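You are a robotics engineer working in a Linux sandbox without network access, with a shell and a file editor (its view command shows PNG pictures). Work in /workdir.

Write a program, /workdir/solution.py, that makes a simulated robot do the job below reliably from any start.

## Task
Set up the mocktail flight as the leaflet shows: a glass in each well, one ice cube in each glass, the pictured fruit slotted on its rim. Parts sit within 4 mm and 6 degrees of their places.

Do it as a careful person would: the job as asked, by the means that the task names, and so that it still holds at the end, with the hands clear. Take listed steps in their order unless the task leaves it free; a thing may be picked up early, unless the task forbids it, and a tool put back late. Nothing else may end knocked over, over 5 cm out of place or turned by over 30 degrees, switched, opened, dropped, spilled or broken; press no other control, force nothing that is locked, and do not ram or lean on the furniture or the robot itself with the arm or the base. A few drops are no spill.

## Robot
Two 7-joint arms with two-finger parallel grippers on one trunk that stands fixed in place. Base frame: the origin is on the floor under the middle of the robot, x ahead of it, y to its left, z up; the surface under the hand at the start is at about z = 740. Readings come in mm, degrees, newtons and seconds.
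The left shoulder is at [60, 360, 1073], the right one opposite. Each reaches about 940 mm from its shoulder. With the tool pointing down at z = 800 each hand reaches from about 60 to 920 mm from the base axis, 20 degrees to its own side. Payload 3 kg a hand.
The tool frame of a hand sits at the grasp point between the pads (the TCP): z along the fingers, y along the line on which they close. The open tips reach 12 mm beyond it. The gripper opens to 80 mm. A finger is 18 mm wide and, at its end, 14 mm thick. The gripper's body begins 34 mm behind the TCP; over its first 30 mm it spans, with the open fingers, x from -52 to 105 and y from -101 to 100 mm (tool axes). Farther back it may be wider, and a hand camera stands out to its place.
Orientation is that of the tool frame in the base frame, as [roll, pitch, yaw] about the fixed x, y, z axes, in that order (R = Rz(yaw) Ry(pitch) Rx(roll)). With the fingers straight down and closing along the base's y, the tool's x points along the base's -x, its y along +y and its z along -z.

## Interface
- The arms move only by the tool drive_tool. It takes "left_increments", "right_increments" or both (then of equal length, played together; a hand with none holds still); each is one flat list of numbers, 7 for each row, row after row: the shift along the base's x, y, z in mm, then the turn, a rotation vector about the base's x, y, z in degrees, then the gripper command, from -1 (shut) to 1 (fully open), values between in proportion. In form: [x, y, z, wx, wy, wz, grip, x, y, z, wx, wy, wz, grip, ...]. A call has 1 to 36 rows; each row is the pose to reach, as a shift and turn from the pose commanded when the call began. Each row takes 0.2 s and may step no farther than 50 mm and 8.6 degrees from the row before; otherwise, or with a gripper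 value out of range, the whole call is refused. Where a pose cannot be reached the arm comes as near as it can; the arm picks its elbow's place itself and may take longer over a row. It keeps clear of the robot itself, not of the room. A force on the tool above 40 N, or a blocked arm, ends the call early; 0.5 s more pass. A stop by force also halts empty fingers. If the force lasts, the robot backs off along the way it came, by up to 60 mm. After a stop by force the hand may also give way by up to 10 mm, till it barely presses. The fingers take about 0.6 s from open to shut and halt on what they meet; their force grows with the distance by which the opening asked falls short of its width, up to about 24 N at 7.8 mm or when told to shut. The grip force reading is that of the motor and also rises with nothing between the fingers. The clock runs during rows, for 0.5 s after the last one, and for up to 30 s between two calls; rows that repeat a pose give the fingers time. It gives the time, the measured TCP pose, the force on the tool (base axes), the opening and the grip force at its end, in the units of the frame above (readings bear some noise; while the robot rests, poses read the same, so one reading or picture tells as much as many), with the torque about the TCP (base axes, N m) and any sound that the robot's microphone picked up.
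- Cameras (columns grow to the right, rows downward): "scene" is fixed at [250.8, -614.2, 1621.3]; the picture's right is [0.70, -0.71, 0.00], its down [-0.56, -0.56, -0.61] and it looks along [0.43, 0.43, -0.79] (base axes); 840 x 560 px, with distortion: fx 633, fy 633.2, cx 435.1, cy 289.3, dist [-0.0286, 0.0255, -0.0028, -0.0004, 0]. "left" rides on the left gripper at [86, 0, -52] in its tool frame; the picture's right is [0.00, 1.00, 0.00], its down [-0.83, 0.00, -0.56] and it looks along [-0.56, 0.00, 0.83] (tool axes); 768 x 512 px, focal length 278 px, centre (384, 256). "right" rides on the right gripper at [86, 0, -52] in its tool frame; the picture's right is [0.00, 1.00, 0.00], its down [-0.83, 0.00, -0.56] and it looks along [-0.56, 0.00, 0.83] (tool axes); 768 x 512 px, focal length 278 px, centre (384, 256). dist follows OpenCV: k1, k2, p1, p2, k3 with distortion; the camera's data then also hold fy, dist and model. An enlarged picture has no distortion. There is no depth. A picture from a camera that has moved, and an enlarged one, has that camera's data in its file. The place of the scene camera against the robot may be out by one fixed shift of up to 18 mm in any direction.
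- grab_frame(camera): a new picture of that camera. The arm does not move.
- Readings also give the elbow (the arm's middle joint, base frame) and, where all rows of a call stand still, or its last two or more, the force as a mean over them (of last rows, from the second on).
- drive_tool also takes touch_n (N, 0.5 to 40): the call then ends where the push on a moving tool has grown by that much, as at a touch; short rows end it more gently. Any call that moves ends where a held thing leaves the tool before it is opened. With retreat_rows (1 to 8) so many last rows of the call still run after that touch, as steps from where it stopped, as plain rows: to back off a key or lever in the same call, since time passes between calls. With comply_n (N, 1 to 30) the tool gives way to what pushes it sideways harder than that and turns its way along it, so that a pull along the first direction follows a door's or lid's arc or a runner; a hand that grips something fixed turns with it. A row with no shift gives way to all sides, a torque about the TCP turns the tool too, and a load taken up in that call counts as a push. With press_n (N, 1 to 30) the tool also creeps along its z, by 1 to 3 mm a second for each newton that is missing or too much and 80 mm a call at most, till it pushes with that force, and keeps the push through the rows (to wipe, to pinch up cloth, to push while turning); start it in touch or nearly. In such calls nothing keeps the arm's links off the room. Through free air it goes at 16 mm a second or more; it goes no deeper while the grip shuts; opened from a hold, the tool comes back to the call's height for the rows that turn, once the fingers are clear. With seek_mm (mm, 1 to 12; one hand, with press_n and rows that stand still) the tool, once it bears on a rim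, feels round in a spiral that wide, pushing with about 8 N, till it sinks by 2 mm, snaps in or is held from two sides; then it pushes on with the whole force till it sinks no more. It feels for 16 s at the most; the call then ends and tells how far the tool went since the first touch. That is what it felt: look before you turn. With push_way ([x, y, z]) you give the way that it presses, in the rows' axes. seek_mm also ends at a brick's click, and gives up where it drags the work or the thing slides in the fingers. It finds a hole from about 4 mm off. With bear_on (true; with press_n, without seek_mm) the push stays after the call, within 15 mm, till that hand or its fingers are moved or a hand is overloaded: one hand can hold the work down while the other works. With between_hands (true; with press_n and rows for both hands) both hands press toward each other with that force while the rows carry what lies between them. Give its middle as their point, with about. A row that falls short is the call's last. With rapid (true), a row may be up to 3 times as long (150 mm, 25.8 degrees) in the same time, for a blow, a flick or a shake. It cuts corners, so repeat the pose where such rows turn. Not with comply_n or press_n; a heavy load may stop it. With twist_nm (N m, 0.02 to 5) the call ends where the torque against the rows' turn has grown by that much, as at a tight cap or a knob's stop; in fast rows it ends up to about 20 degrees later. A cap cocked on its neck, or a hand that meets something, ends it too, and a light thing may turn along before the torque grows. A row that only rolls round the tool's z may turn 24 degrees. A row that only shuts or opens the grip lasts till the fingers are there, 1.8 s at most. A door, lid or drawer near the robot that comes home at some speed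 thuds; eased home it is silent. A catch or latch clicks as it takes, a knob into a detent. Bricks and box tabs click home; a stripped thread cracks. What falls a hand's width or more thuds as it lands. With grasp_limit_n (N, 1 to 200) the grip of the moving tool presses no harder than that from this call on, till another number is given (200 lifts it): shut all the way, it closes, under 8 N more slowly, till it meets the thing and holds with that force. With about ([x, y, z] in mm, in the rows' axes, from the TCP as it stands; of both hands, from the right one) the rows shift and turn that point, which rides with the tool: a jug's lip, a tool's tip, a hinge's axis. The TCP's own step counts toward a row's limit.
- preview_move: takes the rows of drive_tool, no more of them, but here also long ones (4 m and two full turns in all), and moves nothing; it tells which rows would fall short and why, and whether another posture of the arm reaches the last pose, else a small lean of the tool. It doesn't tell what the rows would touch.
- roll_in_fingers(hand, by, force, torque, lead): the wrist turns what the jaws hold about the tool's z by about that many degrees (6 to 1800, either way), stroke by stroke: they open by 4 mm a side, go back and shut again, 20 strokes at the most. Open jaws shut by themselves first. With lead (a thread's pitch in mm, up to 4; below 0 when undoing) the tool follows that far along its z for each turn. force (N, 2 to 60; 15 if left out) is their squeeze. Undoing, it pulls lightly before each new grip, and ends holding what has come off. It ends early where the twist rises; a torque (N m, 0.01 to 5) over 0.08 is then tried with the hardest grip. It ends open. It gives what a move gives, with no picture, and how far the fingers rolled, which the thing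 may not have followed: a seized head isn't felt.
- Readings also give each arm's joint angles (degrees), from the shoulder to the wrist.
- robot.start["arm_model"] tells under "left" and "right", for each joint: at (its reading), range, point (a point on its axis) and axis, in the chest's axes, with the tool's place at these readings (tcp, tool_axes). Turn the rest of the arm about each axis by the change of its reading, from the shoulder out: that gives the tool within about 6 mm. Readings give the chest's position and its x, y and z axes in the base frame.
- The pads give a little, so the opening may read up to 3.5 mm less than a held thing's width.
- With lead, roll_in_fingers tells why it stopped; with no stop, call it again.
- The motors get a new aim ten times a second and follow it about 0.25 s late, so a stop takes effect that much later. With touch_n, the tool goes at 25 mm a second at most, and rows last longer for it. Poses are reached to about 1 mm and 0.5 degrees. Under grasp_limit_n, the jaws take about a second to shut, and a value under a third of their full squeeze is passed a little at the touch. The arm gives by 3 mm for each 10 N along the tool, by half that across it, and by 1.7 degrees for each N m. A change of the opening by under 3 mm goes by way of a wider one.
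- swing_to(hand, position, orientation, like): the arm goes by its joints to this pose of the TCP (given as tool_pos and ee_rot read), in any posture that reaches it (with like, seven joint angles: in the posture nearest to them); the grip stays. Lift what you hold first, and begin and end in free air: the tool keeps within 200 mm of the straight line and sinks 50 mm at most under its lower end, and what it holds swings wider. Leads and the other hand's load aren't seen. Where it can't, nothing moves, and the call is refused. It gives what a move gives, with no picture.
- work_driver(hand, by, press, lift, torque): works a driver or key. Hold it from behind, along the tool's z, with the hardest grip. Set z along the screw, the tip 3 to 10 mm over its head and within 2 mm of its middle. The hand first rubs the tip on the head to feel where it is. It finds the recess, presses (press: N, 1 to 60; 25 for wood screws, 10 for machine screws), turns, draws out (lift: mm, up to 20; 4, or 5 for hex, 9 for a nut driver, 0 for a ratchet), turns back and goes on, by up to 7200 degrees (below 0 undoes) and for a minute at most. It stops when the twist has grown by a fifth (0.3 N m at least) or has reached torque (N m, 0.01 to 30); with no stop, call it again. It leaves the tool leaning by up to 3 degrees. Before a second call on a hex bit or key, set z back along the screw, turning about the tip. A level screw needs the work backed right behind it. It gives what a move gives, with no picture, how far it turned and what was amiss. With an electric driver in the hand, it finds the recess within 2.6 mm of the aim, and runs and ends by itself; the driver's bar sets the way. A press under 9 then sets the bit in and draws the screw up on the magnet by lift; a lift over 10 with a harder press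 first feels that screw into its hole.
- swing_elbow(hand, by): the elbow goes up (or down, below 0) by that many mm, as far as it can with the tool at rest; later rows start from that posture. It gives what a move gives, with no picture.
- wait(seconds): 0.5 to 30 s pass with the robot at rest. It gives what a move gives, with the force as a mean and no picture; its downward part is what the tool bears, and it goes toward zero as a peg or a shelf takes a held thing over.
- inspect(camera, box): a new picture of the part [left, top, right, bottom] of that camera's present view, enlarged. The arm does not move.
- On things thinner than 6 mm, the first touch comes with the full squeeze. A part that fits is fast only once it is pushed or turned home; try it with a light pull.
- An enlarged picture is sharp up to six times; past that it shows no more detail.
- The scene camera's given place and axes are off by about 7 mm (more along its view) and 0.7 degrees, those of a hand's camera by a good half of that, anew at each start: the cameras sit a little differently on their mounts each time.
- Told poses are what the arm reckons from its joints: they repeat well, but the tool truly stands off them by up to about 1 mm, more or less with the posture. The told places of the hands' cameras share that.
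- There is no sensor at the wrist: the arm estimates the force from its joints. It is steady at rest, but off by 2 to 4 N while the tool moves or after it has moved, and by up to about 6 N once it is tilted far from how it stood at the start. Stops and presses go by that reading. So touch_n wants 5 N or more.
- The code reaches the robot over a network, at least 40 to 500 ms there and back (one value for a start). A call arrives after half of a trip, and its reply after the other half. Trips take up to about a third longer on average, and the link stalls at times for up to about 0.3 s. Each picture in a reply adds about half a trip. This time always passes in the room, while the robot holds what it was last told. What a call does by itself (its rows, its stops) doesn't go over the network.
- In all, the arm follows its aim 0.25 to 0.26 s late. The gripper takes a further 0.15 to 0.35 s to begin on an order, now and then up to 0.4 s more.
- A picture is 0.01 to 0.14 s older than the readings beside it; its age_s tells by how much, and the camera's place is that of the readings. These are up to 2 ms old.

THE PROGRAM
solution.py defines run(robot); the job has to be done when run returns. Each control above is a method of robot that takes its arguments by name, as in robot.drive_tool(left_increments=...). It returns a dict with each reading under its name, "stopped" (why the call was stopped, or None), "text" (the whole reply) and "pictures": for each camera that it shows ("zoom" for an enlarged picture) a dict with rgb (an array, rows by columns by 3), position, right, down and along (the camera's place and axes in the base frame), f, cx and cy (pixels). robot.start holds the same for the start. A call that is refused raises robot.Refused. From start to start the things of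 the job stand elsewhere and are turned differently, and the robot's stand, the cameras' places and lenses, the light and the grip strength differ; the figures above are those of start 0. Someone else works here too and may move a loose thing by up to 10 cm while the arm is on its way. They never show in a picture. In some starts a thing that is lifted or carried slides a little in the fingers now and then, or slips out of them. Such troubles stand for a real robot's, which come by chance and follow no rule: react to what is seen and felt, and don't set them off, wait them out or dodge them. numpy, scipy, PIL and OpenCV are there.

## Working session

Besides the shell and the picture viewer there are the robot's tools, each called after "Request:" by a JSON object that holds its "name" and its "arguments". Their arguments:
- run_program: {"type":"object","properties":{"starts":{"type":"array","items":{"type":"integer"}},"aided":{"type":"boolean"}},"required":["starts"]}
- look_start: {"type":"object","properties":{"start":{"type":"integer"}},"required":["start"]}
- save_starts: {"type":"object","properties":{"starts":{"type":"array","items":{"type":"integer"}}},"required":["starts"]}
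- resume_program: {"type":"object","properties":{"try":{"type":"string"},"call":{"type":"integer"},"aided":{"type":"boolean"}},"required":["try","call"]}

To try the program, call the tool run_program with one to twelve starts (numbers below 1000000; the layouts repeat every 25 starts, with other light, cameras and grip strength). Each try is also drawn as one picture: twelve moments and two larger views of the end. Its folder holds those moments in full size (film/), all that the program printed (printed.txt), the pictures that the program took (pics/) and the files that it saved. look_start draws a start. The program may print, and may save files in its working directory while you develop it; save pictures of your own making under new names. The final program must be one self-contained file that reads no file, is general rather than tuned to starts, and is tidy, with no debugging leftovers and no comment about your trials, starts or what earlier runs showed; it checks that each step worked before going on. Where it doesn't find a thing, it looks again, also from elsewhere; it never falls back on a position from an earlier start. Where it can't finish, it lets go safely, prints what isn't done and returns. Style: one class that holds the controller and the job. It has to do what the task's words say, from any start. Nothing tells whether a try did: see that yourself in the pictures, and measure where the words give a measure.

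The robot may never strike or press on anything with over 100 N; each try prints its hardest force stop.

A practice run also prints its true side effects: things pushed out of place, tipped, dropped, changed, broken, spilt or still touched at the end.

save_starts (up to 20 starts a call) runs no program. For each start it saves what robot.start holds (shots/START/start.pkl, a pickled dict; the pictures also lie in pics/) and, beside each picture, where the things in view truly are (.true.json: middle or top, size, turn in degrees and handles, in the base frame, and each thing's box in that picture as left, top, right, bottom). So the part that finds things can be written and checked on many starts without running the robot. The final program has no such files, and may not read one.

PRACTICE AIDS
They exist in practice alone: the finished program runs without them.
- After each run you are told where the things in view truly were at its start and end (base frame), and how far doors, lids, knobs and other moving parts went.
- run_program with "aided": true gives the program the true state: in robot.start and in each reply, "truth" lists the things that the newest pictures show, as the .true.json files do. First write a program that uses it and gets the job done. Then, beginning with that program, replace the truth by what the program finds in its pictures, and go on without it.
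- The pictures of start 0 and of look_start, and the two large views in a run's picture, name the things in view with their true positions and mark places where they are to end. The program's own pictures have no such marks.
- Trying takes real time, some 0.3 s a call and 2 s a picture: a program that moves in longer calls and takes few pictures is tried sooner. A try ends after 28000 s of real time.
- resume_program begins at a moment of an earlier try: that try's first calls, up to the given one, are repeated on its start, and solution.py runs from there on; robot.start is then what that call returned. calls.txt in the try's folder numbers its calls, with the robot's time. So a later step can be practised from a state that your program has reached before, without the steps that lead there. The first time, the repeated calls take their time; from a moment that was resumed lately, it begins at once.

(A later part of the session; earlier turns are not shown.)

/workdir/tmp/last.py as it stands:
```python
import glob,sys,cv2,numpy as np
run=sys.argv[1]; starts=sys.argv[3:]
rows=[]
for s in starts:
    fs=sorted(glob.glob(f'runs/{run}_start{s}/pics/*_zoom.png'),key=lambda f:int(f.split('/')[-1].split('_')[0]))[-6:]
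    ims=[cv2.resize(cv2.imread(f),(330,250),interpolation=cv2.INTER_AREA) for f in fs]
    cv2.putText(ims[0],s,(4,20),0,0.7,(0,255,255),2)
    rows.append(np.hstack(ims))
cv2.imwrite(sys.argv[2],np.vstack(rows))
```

Request:
{"name": "run_program", "arguments": {"starts": [186,198,199,200,201,202,203,204,205,206,207,208], "aided": false}}

```text
start 186: the program ran to its end; ended at 1164 s after 603 calls; force stops 0; side effects: none; picture: runs/048_start186/film.png
truly, at the start (base frame, mm): flight board middle [840.0, -9.0, 750.0], turned -82.0 degrees; tasting glass middle [556.0, 66.0, 777.0], turned 40.0 degrees; small ice cube middle [813.0, -369.0, 750.0], turned -104.0 degrees; lime wheel middle [640.0, -155.0, 785.0], turned -81.0 degrees; tasting glass middle [605.0, -42.0, 777.0], turned -166.0 degrees; small ice cube middle [528.0, -506.0, 750.0], turned -20.0 degrees; watermelon wedge middle [569.0, -167.0, 782.0], turned -81.0 degrees; tasting glass middle [667.0, 231.0, 777.0], turned -72.0 degrees; small ice cube middle [602.0, -413.0, 754.0], turned -100.0 degrees; lemon wheel middle [668.0, -323.0, 785.0], turned -81.0 degrees; tasting glass middle [579.0, 273.0, 777.0], turned 119.0 degrees; small ice cube middle [650.0, -452.0, 754.0], turned -72.0 degrees; kiwi slice middle [583.0, -251.0, 785.0], turned -81.0 degrees; tasting glass middle [669.0, 105.0, 777.0], turned -111.0 degrees; small ice cube middle [694.0, -595.0, 750.0], turned 159.0 degrees; orange wheel middle [597.0, -335.0, 785.0], turned -81.0 degrees
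truly, at the end (base frame, mm): flight board middle [840.0, -9.0, 750.0], turned -82.0 degrees; tasting glass middle [882.0, -175.0, 789.0], turned 16.0 degrees; lime wheel middle [839.0, 151.0, 824.0], turned -82.0 degrees; tasting glass middle [870.0, -89.0, 789.0], turned -160.0 degrees; watermelon wedge middle [848.0, 65.0, 821.0], turned -82.0 degrees; tasting glass middle [845.0, 88.0, 789.0], turned -84.0 degrees; small ice cube middle [895.0, -262.0, 773.0], turned 8.0 degrees; lemon wheel middle [863.0, -25.0, 824.0], turned -83.0 degrees; tasting glass middle [833.0, 174.0, 789.0], turned 94.0 degrees; kiwi slice middle [874.0, -113.0, 824.0], turned -82.0 degrees; tasting glass middle [894.0, -261.0, 789.0], turned -141.0 degrees; small ice cube middle [883.0, -175.0, 773.0], turned -82.0 degrees; orange wheel middle [888.0, -199.0, 824.0], turned -82.0 degrees; tasting glass middle [859.0, -1.0, 789.0], turned 64.0 degrees; pineapple wedge middle [898.0, -285.0, 821.0], turned -82.0 degrees; ice plate middle [650.0, -455.0, 746.0], turned 0.0 degrees
glass for well 2: the glass is not where it was
cube for well 1: the cube slipped out of the fingers
The flight is set up.

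start 198: the program ran to its end; ended at 1119 s after 589 calls; force stops 0; side effects: none; picture: runs/048_start198/film.png
truly, at the start (base frame, mm): flight board middle [858.0, 149.0, 750.0], turned -91.0 degrees; tasting glass middle [705.0, 481.0, 777.0], turned 49.0 degrees; small ice cube middle [658.0, -461.0, 750.0], turned -22.0 degrees; lime wheel middle [678.0, -7.0, 785.0], turned -85.0 degrees; tasting glass middle [592.0, 156.0, 777.0], turned -37.0 degrees; small ice cube middle [755.0, -294.0, 750.0], turned -69.0 degrees; watermelon wedge middle [606.0, -13.0, 782.0], turned -85.0 degrees; tasting glass middle [705.0, 366.0, 777.0], turned -170.0 degrees; small ice cube middle [534.0, -205.0, 750.0], turned -175.0 degrees; lemon wheel middle [693.0, -176.0, 785.0], turned -85.0 degrees; tasting glass middle [675.0, 126.0, 777.0], turned -171.0 degrees; small ice cube middle [726.0, -421.0, 750.0], turned -59.0 degrees; kiwi slice middle [614.0, -98.0, 785.0], turned -85.0 degrees; tasting glass middle [613.0, 519.0, 777.0], turned -118.0 degrees; small ice cube middle [525.0, -337.0, 750.0], turned -17.0 degrees; orange wheel middle [622.0, -183.0, 785.0], turned -85.0 degrees
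truly, at the end (base frame, mm): flight board middle [858.0, 149.0, 750.0], turned -91.0 degrees; tasting glass middle [879.0, 244.0, 789.0], turned 14.0 degrees; small ice cube middle [877.0, 156.0, 773.0], turned 179.0 degrees; lime wheel middle [881.0, 308.0, 824.0], turned -92.0 degrees; tasting glass middle [870.0, -108.0, 789.0], turned -55.0 degrees; small ice cube middle [870.0, -108.0, 773.0], turned -91.0 degrees; watermelon wedge middle [878.0, 220.0, 821.0], turned -92.0 degrees; tasting glass middle [881.0, 332.0, 789.0], turned -166.0 degrees; small ice cube middle [881.0, 332.0, 773.0], turned 178.0 degrees; lemon wheel middle [878.0, 131.0, 824.0], turned -90.0 degrees; tasting glass middle [872.0, -22.0, 789.0], turned -153.0 degrees; small ice cube middle [874.0, 69.0, 773.0], turned 179.0 degrees; kiwi slice middle [874.0, 43.0, 824.0], turned -91.0 degrees; tasting glass middle [874.0, 67.0, 789.0], turned -174.0 degrees; small ice cube middle [878.0, 241.0, 774.0], turned 178.0 degrees; orange wheel middle [873.0, -46.0, 824.0], turned -89.0 degrees
glass for well 1: the glass slipped out of the fingers
pineapple for well 6: the pineapple slipped out of the fingers
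The flight is set up.

start 199: the program ran to its end; ended at 1363 s after 631 calls; force stops 0; side effects: none; picture: runs/048_start199/film.png
truly, at the start (base frame, mm): flight board middle [844.0, 60.0, 750.0], turned -97.0 degrees; tasting glass middle [581.0, 175.0, 777.0], turned 32.0 degrees; small ice cube middle [915.0, -388.0, 750.0], turned 40.0 degrees; lime wheel middle [698.0, -67.0, 785.0], turned -90.0 degrees; tasting glass middle [621.0, 474.0, 777.0], turned -63.0 degrees; small ice cube middle [553.0, -147.0, 750.0], turned 40.0 degrees; watermelon wedge middle [626.0, -67.0, 782.0], turned -90.0 degrees; tasting glass middle [694.0, 346.0, 777.0], turned 107.0 degrees; small ice cube middle [609.0, -474.0, 750.0], turned 63.0 degrees; lemon wheel middle [698.0, -237.0, 785.0], turned -90.0 degrees; tasting glass middle [657.0, 53.0, 777.0], turned -95.0 degrees; small ice cube middle [821.0, -372.0, 750.0], turned -151.0 degrees; kiwi slice middle [626.0, -152.0, 785.0], turned -90.0 degrees; tasting glass middle [689.0, 206.0, 777.0], turned -12.0 degrees; small ice cube middle [603.0, -366.0, 754.0], turned 10.0 degrees; orange wheel middle [626.0, -237.0, 785.0], turned -90.0 degrees
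truly, at the end (base frame, mm): flight board middle [844.0, 60.0, 750.0], turned -97.0 degrees; tasting glass middle [832.0, -199.0, 789.0], turned -4.0 degrees; small ice cube middle [833.0, -199.0, 773.0], turned 83.0 degrees; lime wheel middle [883.0, 216.0, 824.0], turned -96.0 degrees; tasting glass middle [884.0, 240.0, 789.0], turned -81.0 degrees; small ice cube middle [843.0, -111.0, 773.0], turned -5.0 degrees; tasting glass middle [862.0, 64.0, 789.0], turned 114.0 degrees; tasting glass middle [843.0, -110.0, 789.0], turned -47.0 degrees; orange wheel middle [842.0, -134.0, 824.0], turned -97.0 degrees; tasting glass middle [873.0, 152.0, 789.0], turned 47.0 degrees; pineapple wedge middle [830.0, -222.0, 821.0], turned -96.0 degrees; ice plate middle [650.0, -355.0, 746.0], turned 0.0 degrees; garnish holder middle [662.0, -152.0, 764.0], turned -90.0 degrees
glass for well 3: the glass is not where it was
lime for well 1: the lime slipped out of the fingers
The flight is set up.

start 200: the program ran to its end; ended at 1183 s after 558 calls; force stops 0; side effects: none; picture: runs/048_start200/film.png
truly, at the start (base frame, mm): flight board middle [838.0, -40.0, 750.0], turned 82.0 degrees; tasting glass middle [663.0, 301.0, 777.0], turned -66.0 degrees; small ice cube middle [894.0, -488.0, 750.0], turned 145.0 degrees; lime wheel middle [688.0, -123.0, 785.0], turned -94.0 degrees; tasting glass middle [674.0, 108.0, 777.0], turned 98.0 degrees; small ice cube middle [831.0, -488.0, 750.0], turned 46.0 degrees; watermelon wedge middle [616.0, -119.0, 782.0], turned -94.0 degrees; tasting glass middle [570.0, 438.0, 777.0], turned -34.0 degrees; small ice cube middle [544.0, -202.0, 750.0], turned 111.0 degrees; lemon wheel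 middle [677.0, -293.0, 785.0], turned -94.0 degrees; tasting glass middle [670.0, 210.0, 777.0], turned 64.0 degrees; small ice cube middle [642.0, -416.0, 754.0], turned 94.0 degrees; kiwi slice middle [611.0, -203.0, 785.0], turned -94.0 degrees; tasting glass middle [621.0, 5.0, 777.0], turned -15.0 degrees; small ice cube middle [622.0, -561.0, 750.0], turned -29.0 degrees; orange wheel middle [606.0, -288.0, 785.0], turned -94.0 degrees
truly, at the end (base frame, mm): flight board middle [838.0, -40.0, 750.0], turned 82.0 degrees; tasting glass middle [830.0, 44.0, 789.0], turned -112.0 degrees; small ice cube middle [841.0, 132.0, 773.0], turned 172.0 degrees; lime wheel middle [798.0, -194.0, 824.0], turned -98.0 degrees; tasting glass middle [805.0, -131.0, 789.0], turned 74.0 degrees; watermelon wedge middle [808.0, -108.0, 821.0], turned -98.0 degrees; tasting glass middle [842.0, 132.0, 789.0], turned -89.0 degrees; small ice cube middle [854.0, 218.0, 773.0], turned 82.0 degrees; lemon wheel middle [822.0, -21.0, 824.0], turned -98.0 degrees; tasting glass middle [818.0, -44.0, 789.0], turned 40.0 degrees; kiwi slice middle [833.0, 68.0, 824.0], turned -98.0 degrees; tasting glass middle [793.0, -218.0, 789.0], turned -39.0 degrees; orange wheel middle [846.0, 155.0, 824.0], turned -101.0 degrees; tasting glass middle [853.0, 218.0, 789.0], turned -97.0 degrees; pineapple wedge middle [857.0, 241.0, 821.0], turned -98.0 degrees; ice plate middle [650.0, -455.0, 746.0], turned 0.0 degrees
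cube for well 1: the cube slipped out of the fingers
kiwi for well 4: the left hand did not get there (stopped in row 2 (left hand): the held thing left the tool; the commanded pose is now the measured one)
The flight is set up.

start 201: the program ran to its end; ended at 1353 s after 701 calls; force stops 0; side effects: none; picture: runs/048_start201/film.png
truly, at the start (base frame, mm): flight board middle [848.0, 88.0, 750.0], turned -99.0 degrees; tasting glass middle [548.0, 75.0, 777.0], turned 140.0 degrees; small ice cube middle [783.0, -521.0, 750.0], turned -63.0 degrees; lime wheel middle [672.0, -155.0, 785.0], turned -88.0 degrees; tasting glass middle [632.0, 0.0, 777.0], turned -87.0 degrees; small ice cube middle [544.0, -261.0, 750.0], turned -115.0 degrees; watermelon wedge middle [600.0, -158.0, 782.0], turned -88.0 degrees; tasting glass middle [594.0, 441.0, 777.0], turned -81.0 degrees; small ice cube middle [629.0, -587.0, 750.0], turned -98.0 degrees; lemon wheel middle [679.0, -325.0, 785.0], turned -88.0 degrees; tasting glass middle [690.0, 147.0, 777.0], turned 42.0 degrees; small ice cube middle [746.0, -366.0, 750.0], turned 139.0 degrees; kiwi slice middle [604.0, -243.0, 785.0], turned -88.0 degrees; tasting glass middle [685.0, 257.0, 777.0], turned -161.0 degrees; small ice cube middle [749.0, -314.0, 750.0], turned 45.0 degrees; orange wheel middle [607.0, -328.0, 785.0], turned -88.0 degrees
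truly, at the end (base frame, mm): flight board middle [848.0, 88.0, 750.0], turned -99.0 degrees; tasting glass middle [881.0, 178.0, 789.0], turned 170.0 degrees; tasting glass middle [825.0, -170.0, 789.0], turned -105.0 degrees; watermelon wedge middle [878.0, 155.0, 821.0], turned -99.0 degrees; tasting glass middle [867.0, 91.0, 789.0], turned -117.0 degrees; lemon wheel middle [865.0, 67.0, 824.0], turned -96.0 degrees; tasting glass middle [839.0, -83.0, 789.0], turned -11.0 degrees; small ice cube middle [838.0, -82.0, 773.0], turned 171.0 degrees; kiwi slice middle [852.0, -20.0, 824.0], turned -99.0 degrees; tasting glass middle [854.0, 4.0, 789.0], turned -168.0 degrees; small ice cube middle [825.0, -169.0, 773.0], turned 81.0 degrees; orange wheel middle [837.0, -106.0, 824.0], turned -98.0 degrees; tasting glass middle [896.0, 266.0, 789.0], turned -72.0 degrees; pineapple wedge middle [821.0, -193.0, 821.0], turned -99.0 degrees; ice plate middle [650.0, -455.0, 746.0], turned 0.0 degrees; garnish holder middle [640.0, -241.0, 764.0], turned -88.0 degrees
glass for well 4: the glass is not where it was
cube for well 3: the cube slipped out of the fingers
cube for well 3: the glass slipped out of the fingers
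The flight is set up.

start 202: the program ran to its end; ended at 1432 s after 668 calls; force stops 0; side effects: none; picture: runs/048_start202/film.png
truly, at the start (base frame, mm): flight board middle [809.0, 46.0, 750.0], turned -92.0 degrees; tasting glass middle [679.0, 63.0, 777.0], turned -172.0 degrees; small ice cube middle [859.0, -441.0, 750.0], turned 107.0 degrees; lime wheel middle [663.0, -45.0, 785.0], turned -95.0 degrees; tasting glass middle [608.0, 163.0, 777.0], turned 14.0 degrees; small ice cube middle [582.0, -489.0, 750.0], turned 92.0 degrees; watermelon wedge middle [591.0, -40.0, 782.0], turned -95.0 degrees; tasting glass middle [563.0, 359.0, 777.0], turned 108.0 degrees; small ice cube middle [690.0, -531.0, 750.0], turned 58.0 degrees; lemon wheel middle [650.0, -215.0, 785.0], turned -95.0 degrees; tasting glass middle [826.0, 470.0, 777.0], turned -162.0 degrees; small ice cube middle [582.0, -398.0, 754.0], turned 49.0 degrees; kiwi slice middle [584.0, -124.0, 785.0], turned -95.0 degrees; tasting glass middle [590.0, 249.0, 777.0], turned -156.0 degrees; small ice cube middle [528.0, -302.0, 750.0], turned 109.0 degrees; orange wheel middle [578.0, -209.0, 785.0], turned -95.0 degrees
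truly, at the end (base frame, mm): flight board middle [809.0, 46.0, 750.0], turned -92.0 degrees; tasting glass middle [819.0, -211.0, 789.0], turned 164.0 degrees; small ice cube middle [821.0, -125.0, 773.0], turned 178.0 degrees; lime wheel middle [835.0, 204.0, 824.0], turned -92.0 degrees; tasting glass middle [834.0, 228.0, 789.0], turned -100.0 degrees; watermelon wedge middle [831.0, 116.0, 821.0], turned -92.0 degrees; tasting glass middle [831.0, 140.0, 789.0], turned 173.0 degrees; small ice cube middle [820.0, -213.0, 773.0], turned 90.0 degrees; tasting glass middle [821.0, -125.0, 789.0], turned 171.0 degrees; orange wheel middle [822.0, -149.0, 824.0], turned -92.0 degrees; tasting glass middle [828.0, 53.0, 789.0], turned 73.0 degrees; pineapple wedge middle [818.0, -235.0, 821.0], turned -92.0 degrees; ice plate middle [650.0, -355.0, 746.0], turned 0.0 degrees
glass for well 6: the glass slipped out of the fingers
glass for well 5: the glass is not where it was
kiwi for well 4: the kiwi slipped out of the fingers
kiwi for well 4: the kiwi slipped out of the fingers
The flight is set up.

start 203: the program ran to its end; ended at 956 s after 549 calls; force stops 0; side effects: none; picture: runs/048_start203/film.png
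truly, at the start (base frame, mm): flight board middle [870.0, 143.0, 750.0], turned -83.0 degrees; tasting glass middle [722.0, 409.0, 777.0], turned -91.0 degrees; small ice cube middle [636.0, 69.0, 750.0], turned -92.0 degrees; lime wheel middle [721.0, -5.0, 785.0], turned -90.0 degrees; tasting glass middle [636.0, 403.0, 777.0], turned -72.0 degrees; small ice cube middle [587.0, -373.0, 750.0], turned 19.0 degrees; watermelon wedge middle [649.0, -5.0, 782.0], turned -90.0 degrees; tasting glass middle [614.0, 138.0, 777.0], turned -8.0 degrees; small ice cube middle [593.0, -160.0, 750.0], turned -11.0 degrees; lemon wheel middle [721.0, -175.0, 785.0], turned -90.0 degrees; tasting glass middle [701.0, 313.0, 777.0], turned -18.0 degrees; small ice cube middle [803.0, -234.0, 750.0], turned 66.0 degrees; kiwi slice middle [649.0, -90.0, 785.0], turned -90.0 degrees; tasting glass middle [709.0, 101.0, 777.0], turned 43.0 degrees; small ice cube middle [912.0, -258.0, 750.0], turned -11.0 degrees; orange wheel middle [649.0, -175.0, 785.0], turned -90.0 degrees
truly, at the end (base frame, mm): flight board middle [841.0, 144.0, 750.0], turned -81.0 degrees; tasting glass middle [845.0, 241.0, 789.0], turned -103.0 degrees; lime wheel middle [837.0, 303.0, 824.0], turned -79.0 degrees; tasting glass middle [872.0, 66.0, 789.0], turned -114.0 degrees; watermelon wedge middle [849.0, 218.0, 821.0], turned -81.0 degrees; tasting glass middle [885.0, -22.0, 789.0], turned -14.0 degrees; lemon wheel middle [862.0, 129.0, 824.0], turned -81.0 degrees; tasting glass middle [859.0, 153.0, 789.0], turned -33.0 degrees; small ice cube middle [899.0, -108.0, 773.0], turned 99.0 degrees; kiwi slice middle [876.0, 42.0, 824.0], turned -82.0 degrees; tasting glass middle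 [899.0, -108.0, 789.0], turned 49.0 degrees; orange wheel middle [890.0, -45.0, 824.0], turned -81.0 degrees; tasting glass middle [832.0, 326.0, 789.0], turned 141.0 degrees; small ice cube middle [886.0, -22.0, 773.0], turned 98.0 degrees; pineapple wedge middle [903.0, -132.0, 821.0], turned -82.0 degrees; ice plate middle [711.0, -324.0, 746.0], turned 4.0 degrees
The flight is set up.

start 204: the program ran to its end; ended at 886 s after 487 calls; force stops 0; side effects: none; picture: runs/048_start204/film.png
truly, at the start (base frame, mm): flight board middle [866.0, -115.0, 750.0], turned 85.0 degrees; tasting glass middle [662.0, 18.0, 777.0], turned 157.0 degrees; small ice cube middle [618.0, -524.0, 750.0], turned -163.0 degrees; lime wheel middle [700.0, -92.0, 785.0], turned -91.0 degrees; tasting glass middle [698.0, 442.0, 777.0], turned -136.0 degrees; small ice cube middle [559.0, -192.0, 750.0], turned 6.0 degrees; watermelon wedge middle [628.0, -90.0, 782.0], turned -91.0 degrees; tasting glass middle [734.0, 270.0, 777.0], turned 91.0 degrees; small ice cube middle [630.0, -450.0, 754.0], turned -105.0 degrees; lemon wheel middle [695.0, -262.0, 785.0], turned -91.0 degrees; tasting glass middle [579.0, 17.0, 777.0], turned 30.0 degrees; small ice cube middle [596.0, -360.0, 754.0], turned 20.0 degrees; kiwi slice middle [626.0, -175.0, 785.0], turned -91.0 degrees; tasting glass middle [623.0, 337.0, 777.0], turned -160.0 degrees; small ice cube middle [854.0, -545.0, 750.0], turned -24.0 degrees; orange wheel middle [623.0, -260.0, 785.0], turned -91.0 degrees
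truly, at the end (base frame, mm): flight board middle [866.0, -115.0, 750.0], turned 85.0 degrees; tasting glass middle [829.0, -295.0, 789.0], turned 116.0 degrees; lime wheel middle [834.0, -271.0, 824.0], turned -97.0 degrees; tasting glass middle [870.0, 144.0, 789.0], turned -160.0 degrees; small ice cube middle [869.0, 144.0, 773.0], turned -6.0 degrees; tasting glass middle [854.0, -32.0, 789.0], turned 54.0 degrees; tasting glass middle [838.0, -207.0, 789.0], turned 0.0 degrees; kiwi slice middle [857.0, -8.0, 824.0], turned -95.0 degrees; tasting glass middle [861.0, 56.0, 789.0], turned -166.0 degrees; small ice cube middle [860.0, 58.0, 773.0], turned -5.0 degrees; orange wheel middle [866.0, 80.0, 824.0], turned -96.0 degrees; pineapple wedge middle [872.0, 168.0, 821.0], turned -96.0 degrees; ice plate middle [665.0, -408.0, 746.0], turned -4.0 degrees; garnish holder middle [662.0, -176.0, 764.0], turned -91.0 degrees
The flight is set up.

start 205: the program ran to its end; ended at 926 s after 495 calls; force stops 0; side effects: none; picture: runs/048_start205/film.png
truly, at the start (base frame, mm): flight board middle [800.0, -12.0, 750.0], turned -90.0 degrees; tasting glass middle [756.0, 378.0, 777.0], turned -64.0 degrees; small ice cube middle [569.0, -508.0, 750.0], turned -53.0 degrees; lime wheel middle [692.0, -123.0, 785.0], turned -91.0 degrees; tasting glass middle [647.0, 391.0, 777.0], turned -66.0 degrees; small ice cube middle [599.0, -579.0, 750.0], turned -62.0 degrees; watermelon wedge middle [620.0, -122.0, 782.0], turned -91.0 degrees; tasting glass middle [641.0, 476.0, 777.0], turned -174.0 degrees; small ice cube middle [793.0, -429.0, 750.0], turned -137.0 degrees; lemon wheel middle [689.0, -293.0, 785.0], turned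 -91.0 degrees; tasting glass middle [591.0, 217.0, 777.0], turned -37.0 degrees; small ice cube middle [547.0, -352.0, 750.0], turned 132.0 degrees; kiwi slice middle [618.0, -207.0, 785.0], turned -91.0 degrees; tasting glass middle [663.0, -40.0, 777.0], turned 175.0 degrees; small ice cube middle [934.0, -394.0, 750.0], turned 156.0 degrees; orange wheel middle [617.0, -292.0, 785.0], turned -91.0 degrees
truly, at the end (base frame, mm): flight board middle [800.0, -13.0, 750.0], turned -90.0 degrees; tasting glass middle [818.0, 83.0, 789.0], turned -88.0 degrees; lime wheel middle [820.0, 146.0, 824.0], turned -90.0 degrees; tasting glass middle [818.0, -5.0, 789.0], turned -108.0 degrees; watermelon wedge middle [819.0, 59.0, 821.0], turned -90.0 degrees; tasting glass middle [819.0, 170.0, 789.0], turned 162.0 degrees; lemon wheel middle [820.0, -29.0, 824.0], turned -88.0 degrees; tasting glass middle [819.0, -183.0, 789.0], turned -32.0 degrees; small ice cube middle [817.0, -184.0, 773.0], turned 180.0 degrees; kiwi slice middle [821.0, -119.0, 824.0], turned -89.0 degrees; tasting glass middle [819.0, -270.0, 789.0], turned 157.0 degrees; small ice cube middle [820.0, -270.0, 773.0], turned 180.0 degrees; orange wheel middle [821.0, -207.0, 824.0], turned -90.0 degrees; tasting glass middle [820.0, -94.0, 789.0], turned 80.0 degrees; pineapple wedge middle [820.0, -294.0, 821.0], turned -90.0 degrees; ice plate middle [659.0, -413.0, 746.0], turned -3.0 degrees
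The flight is set up.

start 206: the program ran to its end; ended at 1431 s after 676 calls; force stops 0; side effects: none; picture: runs/048_start206/film.png
truly, at the start (base frame, mm): flight board middle [838.0, -46.0, 750.0], turned 91.0 degrees; tasting glass middle [671.0, 318.0, 777.0], turned -100.0 degrees; small ice cube middle [551.0, -138.0, 750.0], turned 32.0 degrees; lime wheel middle [682.0, -106.0, 785.0], turned -89.0 degrees; tasting glass middle [788.0, 334.0, 777.0], turned -139.0 degrees; small ice cube middle [641.0, -468.0, 754.0], turned 41.0 degrees; watermelon wedge middle [610.0, -108.0, 782.0], turned -89.0 degrees; tasting glass middle [573.0, 231.0, 777.0], turned 19.0 degrees; small ice cube middle [745.0, -281.0, 750.0], turned -173.0 degrees; lemon wheel middle [687.0, -276.0, 785.0], turned -89.0 degrees; tasting glass middle [659.0, 78.0, 777.0], turned -27.0 degrees; small ice cube middle [574.0, -397.0, 754.0], turned -34.0 degrees; kiwi slice middle [613.0, -193.0, 785.0], turned -89.0 degrees; tasting glass middle [704.0, -11.0, 777.0], turned -51.0 degrees; small ice cube middle [582.0, -521.0, 750.0], turned -133.0 degrees; orange wheel middle [615.0, -278.0, 785.0], turned -89.0 degrees
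truly, at the end (base frame, mm): flight board middle [838.0, -46.0, 750.0], turned 91.0 degrees; tasting glass middle [818.0, -53.0, 789.0], turned -122.0 degrees; small ice cube middle [813.0, 122.0, 773.0], turned 1.0 degrees; lime wheel middle [823.0, -207.0, 824.0], turned -89.0 degrees; tasting glass middle [817.0, 36.0, 789.0], turned -157.0 degrees; watermelon wedge middle [819.0, -118.0, 821.0], turned -88.0 degrees; tasting glass middle [814.0, 210.0, 789.0], turned -57.0 degrees; lemon wheel middle [819.0, -29.0, 824.0], turned -90.0 degrees; tasting glass middle [823.0, -231.0, 789.0], turned -45.0 degrees; kiwi slice middle [817.0, 59.0, 824.0], turned -89.0 degrees; tasting glass middle [820.0, -142.0, 789.0], turned -63.0 degrees; orange wheel middle [815.0, 147.0, 824.0], turned -88.0 degrees; tasting glass middle [814.0, 123.0, 789.0], turned 68.0 degrees; small ice cube middle [814.0, 209.0, 773.0], turned 0.0 degrees; pineapple wedge middle [813.0, 234.0, 821.0], turned -89.0 degrees; ice plate middle [653.0, -423.0, 746.0], turned 13.0 degrees
glass for well 3: the glass slipped out of the fingers
glass for well 5: the glass is not where it was
cube for well 2: the cube is not where it was
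lemon for well 3: the lemon slipped out of the fingers
The flight is set up.

start 207: the program ran to its end; ended at 1693 s after 770 calls; force stops 0; side effects: none; picture: runs/048_start207/film.png
truly, at the start (base frame, mm): flight board middle [863.0, 9.0, 750.0], turned -97.0 degrees; tasting glass middle [677.0, 229.0, 777.0], turned 89.0 degrees; small ice cube middle [816.0, -440.0, 750.0], turned 94.0 degrees; lime wheel middle [677.0, -68.0, 785.0], turned -104.0 degrees; tasting glass middle [586.0, 387.0, 777.0], turned 44.0 degrees; small ice cube middle [557.0, -479.0, 750.0], turned -130.0 degrees; watermelon wedge middle [607.0, -50.0, 782.0], turned -104.0 degrees; tasting glass middle [870.0, 402.0, 777.0], turned 125.0 degrees; small ice cube middle [631.0, -479.0, 750.0], turned -44.0 degrees; lemon wheel middle [636.0, -233.0, 785.0], turned -104.0 degrees; tasting glass middle [732.0, 379.0, 777.0], turned 51.0 degrees; small ice cube middle [680.0, -396.0, 754.0], turned 40.0 degrees; kiwi slice middle [586.0, -133.0, 785.0], turned -104.0 degrees; tasting glass middle [617.0, 102.0, 777.0], turned -9.0 degrees; small ice cube middle [772.0, -367.0, 750.0], turned -50.0 degrees; orange wheel middle [566.0, -215.0, 785.0], turned -104.0 degrees
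truly, at the end (base frame, mm): flight board middle [851.0, 8.0, 750.0], turned -98.0 degrees; tasting glass middle [858.0, -76.0, 789.0], turned 70.0 degrees; lime wheel middle [893.0, 163.0, 824.0], turned -98.0 degrees; tasting glass middle [895.0, 187.0, 789.0], turned 14.0 degrees; watermelon wedge middle [880.0, 75.0, 821.0], turned -99.0 degrees; tasting glass middle [883.0, 99.0, 789.0], turned 113.0 degrees; lemon wheel middle [867.0, -11.0, 824.0], turned -98.0 degrees; tasting glass middle [870.0, 12.0, 789.0], turned 16.0 degrees; small ice cube middle [845.0, -163.0, 773.0], turned 81.0 degrees; kiwi slice middle [854.0, -100.0, 824.0], turned -98.0 degrees; tasting glass middle [831.0, -249.0, 789.0], turned -41.0 degrees; orange wheel middle [841.0, -187.0, 824.0], turned -98.0 degrees; tasting glass middle [844.0, -163.0, 789.0], turned 44.0 degrees; small ice cube middle [833.0, -251.0, 773.0], turned 82.0 degrees; pineapple wedge middle [828.0, -273.0, 821.0], turned -98.0 degrees; ice plate middle [641.0, -369.0, 746.0], turned 10.0 degrees
cube for well 1: the cube is not where it was
cube for well 3: the cube slipped out of the fingers
cube for well 3: the cube slipped out of the fingers
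cube for well 4: the cube slipped out of the fingers
The flight is set up.

start 208: the program ran to its end; ended at 893 s after 473 calls; force stops 0; side effects: none; picture: runs/048_start208/film.png
truly, at the start (base frame, mm): flight board middle [841.0, -23.0, 750.0], turned 101.0 degrees; tasting glass middle [663.0, 33.0, 777.0], turned -113.0 degrees; small ice cube middle [540.0, -462.0, 750.0], turned 20.0 degrees; lime wheel middle [660.0, -188.0, 785.0], turned -94.0 degrees; tasting glass middle [560.0, 181.0, 777.0], turned 177.0 degrees; small ice cube middle [796.0, -414.0, 750.0], turned -143.0 degrees; watermelon wedge middle [589.0, -183.0, 782.0], turned -94.0 degrees; tasting glass middle [665.0, 274.0, 777.0], turned 10.0 degrees; small ice cube middle [679.0, -544.0, 754.0], turned 53.0 degrees; lemon wheel middle [650.0, -357.0, 785.0], turned -94.0 degrees; tasting glass middle [601.0, -67.0, 777.0], turned 96.0 degrees; small ice cube middle [778.0, -501.0, 750.0], turned -42.0 degrees; kiwi slice middle [583.0, -268.0, 785.0], turned -94.0 degrees; tasting glass middle [663.0, 137.0, 777.0], turned 155.0 degrees; small ice cube middle [523.0, -308.0, 750.0], turned 92.0 degrees; orange wheel middle [578.0, -353.0, 785.0], turned -94.0 degrees
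truly, at the end (base frame, mm): flight board middle [841.0, -23.0, 750.0], turned 101.0 degrees; tasting glass middle [857.0, -205.0, 789.0], turned -137.0 degrees; lime wheel middle [854.0, -181.0, 824.0], turned -81.0 degrees; tasting glass middle [771.0, 226.0, 789.0], turned 165.0 degrees; watermelon wedge middle [836.0, -96.0, 821.0], turned -79.0 degrees; tasting glass middle [806.0, 54.0, 789.0], turned -2.0 degrees; lemon wheel middle [819.0, -10.0, 824.0], turned -79.0 degrees; tasting glass middle [823.0, -34.0, 789.0], turned 90.0 degrees; kiwi slice middle [802.0, 78.0, 824.0], turned -79.0 degrees; tasting glass middle [840.0, -119.0, 789.0], turned 131.0 degrees; small ice cube middle [772.0, 226.0, 773.0], turned 102.0 degrees; orange wheel middle [783.0, 163.0, 824.0], turned -79.0 degrees; tasting glass middle [788.0, 140.0, 789.0], turned -154.0 degrees; small ice cube middle [788.0, 140.0, 773.0], turned -168.0 degrees; pineapple wedge middle [766.0, 249.0, 821.0], turned -80.0 degrees; ice plate middle [650.0, -505.0, 746.0], turned 0.0 degrees
The flight is set up.
```

```bash
cd /workdir; cmp solution.py runs/048_start208/solution.py && echo same; python tmp/last.py 048 tmp/a.png 186 198 199 200 201 202; python tmp/last.py 048 tmp/b.png 203 204 205 206 207 208
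cat > tmp/t48.txt <<'EOF'
186:840 -9 -82;g 882 -175;f 839 151 -82;g 870 -89;f 848 65 -82;g 845 88;c 895 -262 8;f 863 -25 -83;g 833 174;f 874 -113 -82;g 894 -261;c 883 -175 -82;f 888 -199 -82;g 859 -1;f 898 -285 -82
198:858 149 -91;g 879 244;c 877 156 179;f 881 308 -92;g 870 -108;c 870 -108 -91;f 878 220 -92;g 881 332;c 881 332 178;f 878 131 -90;g 872 -22;c 874 69 179;f 874 43 -91;g 874 67;c 878 241 178;f 873 -46 -89
199:844 60 -97;g 832 -199;c 833 -199 83;f 883 216 -96;g 884 240;c 843 -111 -5;g 862 64;g 843 -110;f 842 -134 -97;g 873 152;f 830 -222 -96
200:838 -40 82;g 830 44;c 841 132 172;f 798 -194 -98;g 805 -131;f 808 -108 -98;g 842 132;c 854 218 82;f 822 -21 -98;g 818 -44;f 833 68 -98;g 793 -218;f 846 155 -101;g 853 218;f 857 241 -98
201:848 88 -99;g 881 178;g 825 -170;f 878 155 -99;g 867 91;f 865 67 -96;g 839 -83;c 838 -82 171;f 852 -20 -99;g 854 4;c 825 -169 81;f 837 -106 -98;g 896 266;f 821 -193 -99
202:809 46 -92;g 819 -211;c 821 -125 178;f 835 204 -92;g 834 228;f 831 116 -92;g 831 140;c 820 -213 90;g 821 -125;f 822 -149 -92;g 828 53;f 818 -235 -92
203:841 144 -81;g 845 241;f 837 303 -79;g 872 66;f 849 218 -81;g 885 -22;f 862 129 -81;g 859 153;c 899 -108 99;f 876 42 -82;g 899 -108;f 890 -45 -81;g 832 326;c 886 -22 98;f 903 -132 -82
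204:866 -115 85;g 829 -295;f 834 -271 -97;g 870 144;c 869 144 -6;g 854 -32;g 838 -207;f 857 -8 -95;g 861 56;c 860 58 -5;f 866 80 -96;f 872 168 -96
205:800 -13 -90;g 818 83;f 820 146 -90;g 818 -5;f 819 59 -90;g 819 170;f 820 -29 -88;g 819 -183;c 817 -184 180;f 821 -119 -89;g 819 -270;c 820 -270 180;f 821 -207 -90;g 820 -94;f 820 -294 -90
206:838 -46 91;g 818 -53;c 813 122 1;f 823 -207 -89;g 817 36;f 819 -118 -88;g 814 210;f 819 -29 -90;g 823 -231;f 817 59 -89;g 820 -142;f 815 147 -88;g 814 123;c 814 209 0;f 813 234 -89
207:851 8 -98;g 858 -76;f 893 163 -98;g 895 187;f 880 75 -99;g 883 99;f 867 -11 -98;g 870 12;c 845 -163 81;f 854 -100 -98;g 831 -249;f 841 -187 -98;g 844 -163;c 833 -251 82;f 828 -273 -98
208:841 -23 101;g 857 -205;f 854 -181 -81;g 771 226;f 836 -96 -79;g 806 54;f 819 -10 -79;g 823 -34;f 802 78 -79;g 840 -119;c 772 226 102;f 783 163 -79;g 788 140;c 788 140 -168;f 766 249 -80
EOF
python tmp/meas.py tmp/t48.txt; for s in 181 182; do python - <<EOF
import json,glob,re
t=' '.join(open(f).read() for f in glob.glob('shots/$s/pics/*.true.json')); i=t.find('ice plate'); print($s,re.sub(r'\s+',' ',t[i:i+330])[:170])
EOF
done; grep -n "open(\|pickle\|imwrite\|print(\|^import\|^from" solution.py
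```

```text
same
wells -182.4566875648423 18.925939356147705
186 {'g': 1.9, 'c': 1.0, 'f': 2.9} {'c': 0, 'f': 1.0}
198 {'g': 2.6, 'c': 2.6, 'f': 1.8} {'c': 1.0, 'f': 2.0}
199 {'g': 1.6, 'c': 1.9, 'f': 2.7} {'c': 2.0, 'f': 1.0}
200 {'g': 2.1, 'c': 2.4, 'f': 1.7} {'c': 0, 'f': 3.0}
201 {'g': 1.6, 'c': 2.2, 'f': 2.2} {'c': 0, 'f': 3.0}
202 {'g': 1.3, 'c': 1.4, 'f': 1.7} {'c': 2.0, 'f': 0}
203 {'g': 1.9, 'c': 1.5, 'f': 2.4} {'c': 1.0, 'f': 2.0}
204 {'g': 2.2, 'c': 3.1, 'f': 2.3} {'c': 1.0, 'f': 2.0}
205 {'g': 1.8, 'c': 2.4, 'f': 2.3} {'c': 0, 'f': 2.0}
206 {'g': 2.4, 'c': 3.3, 'f': 2.0} {'c': 1.0, 'f': 1.0}
207 {'g': 3.0, 'c': 1.6, 'f': 2.6} {'c': 1.0, 'f': 1.0}
208 {'g': 2.3, 'c': 2.1, 'f': 2.8} {'c': 1.0, 'f': 2.0}
181 
182 
6:from contextlib import suppress
7:from itertools import product
8:from types import SimpleNamespace as Record
10:import cv2
11:import numpy as np
12:from scipy.ndimage import gaussian_filter, gaussian_filter1d, maximum_filter
13:from scipy.spatial.transform import Rotation
1969:                print(f"{name}: {trouble}")
2108:            print("Not done: the hands are not clear.")
2111:        print("Not done: " + ", ".join(undone) + "." if undone else "The flight is set up.")
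```

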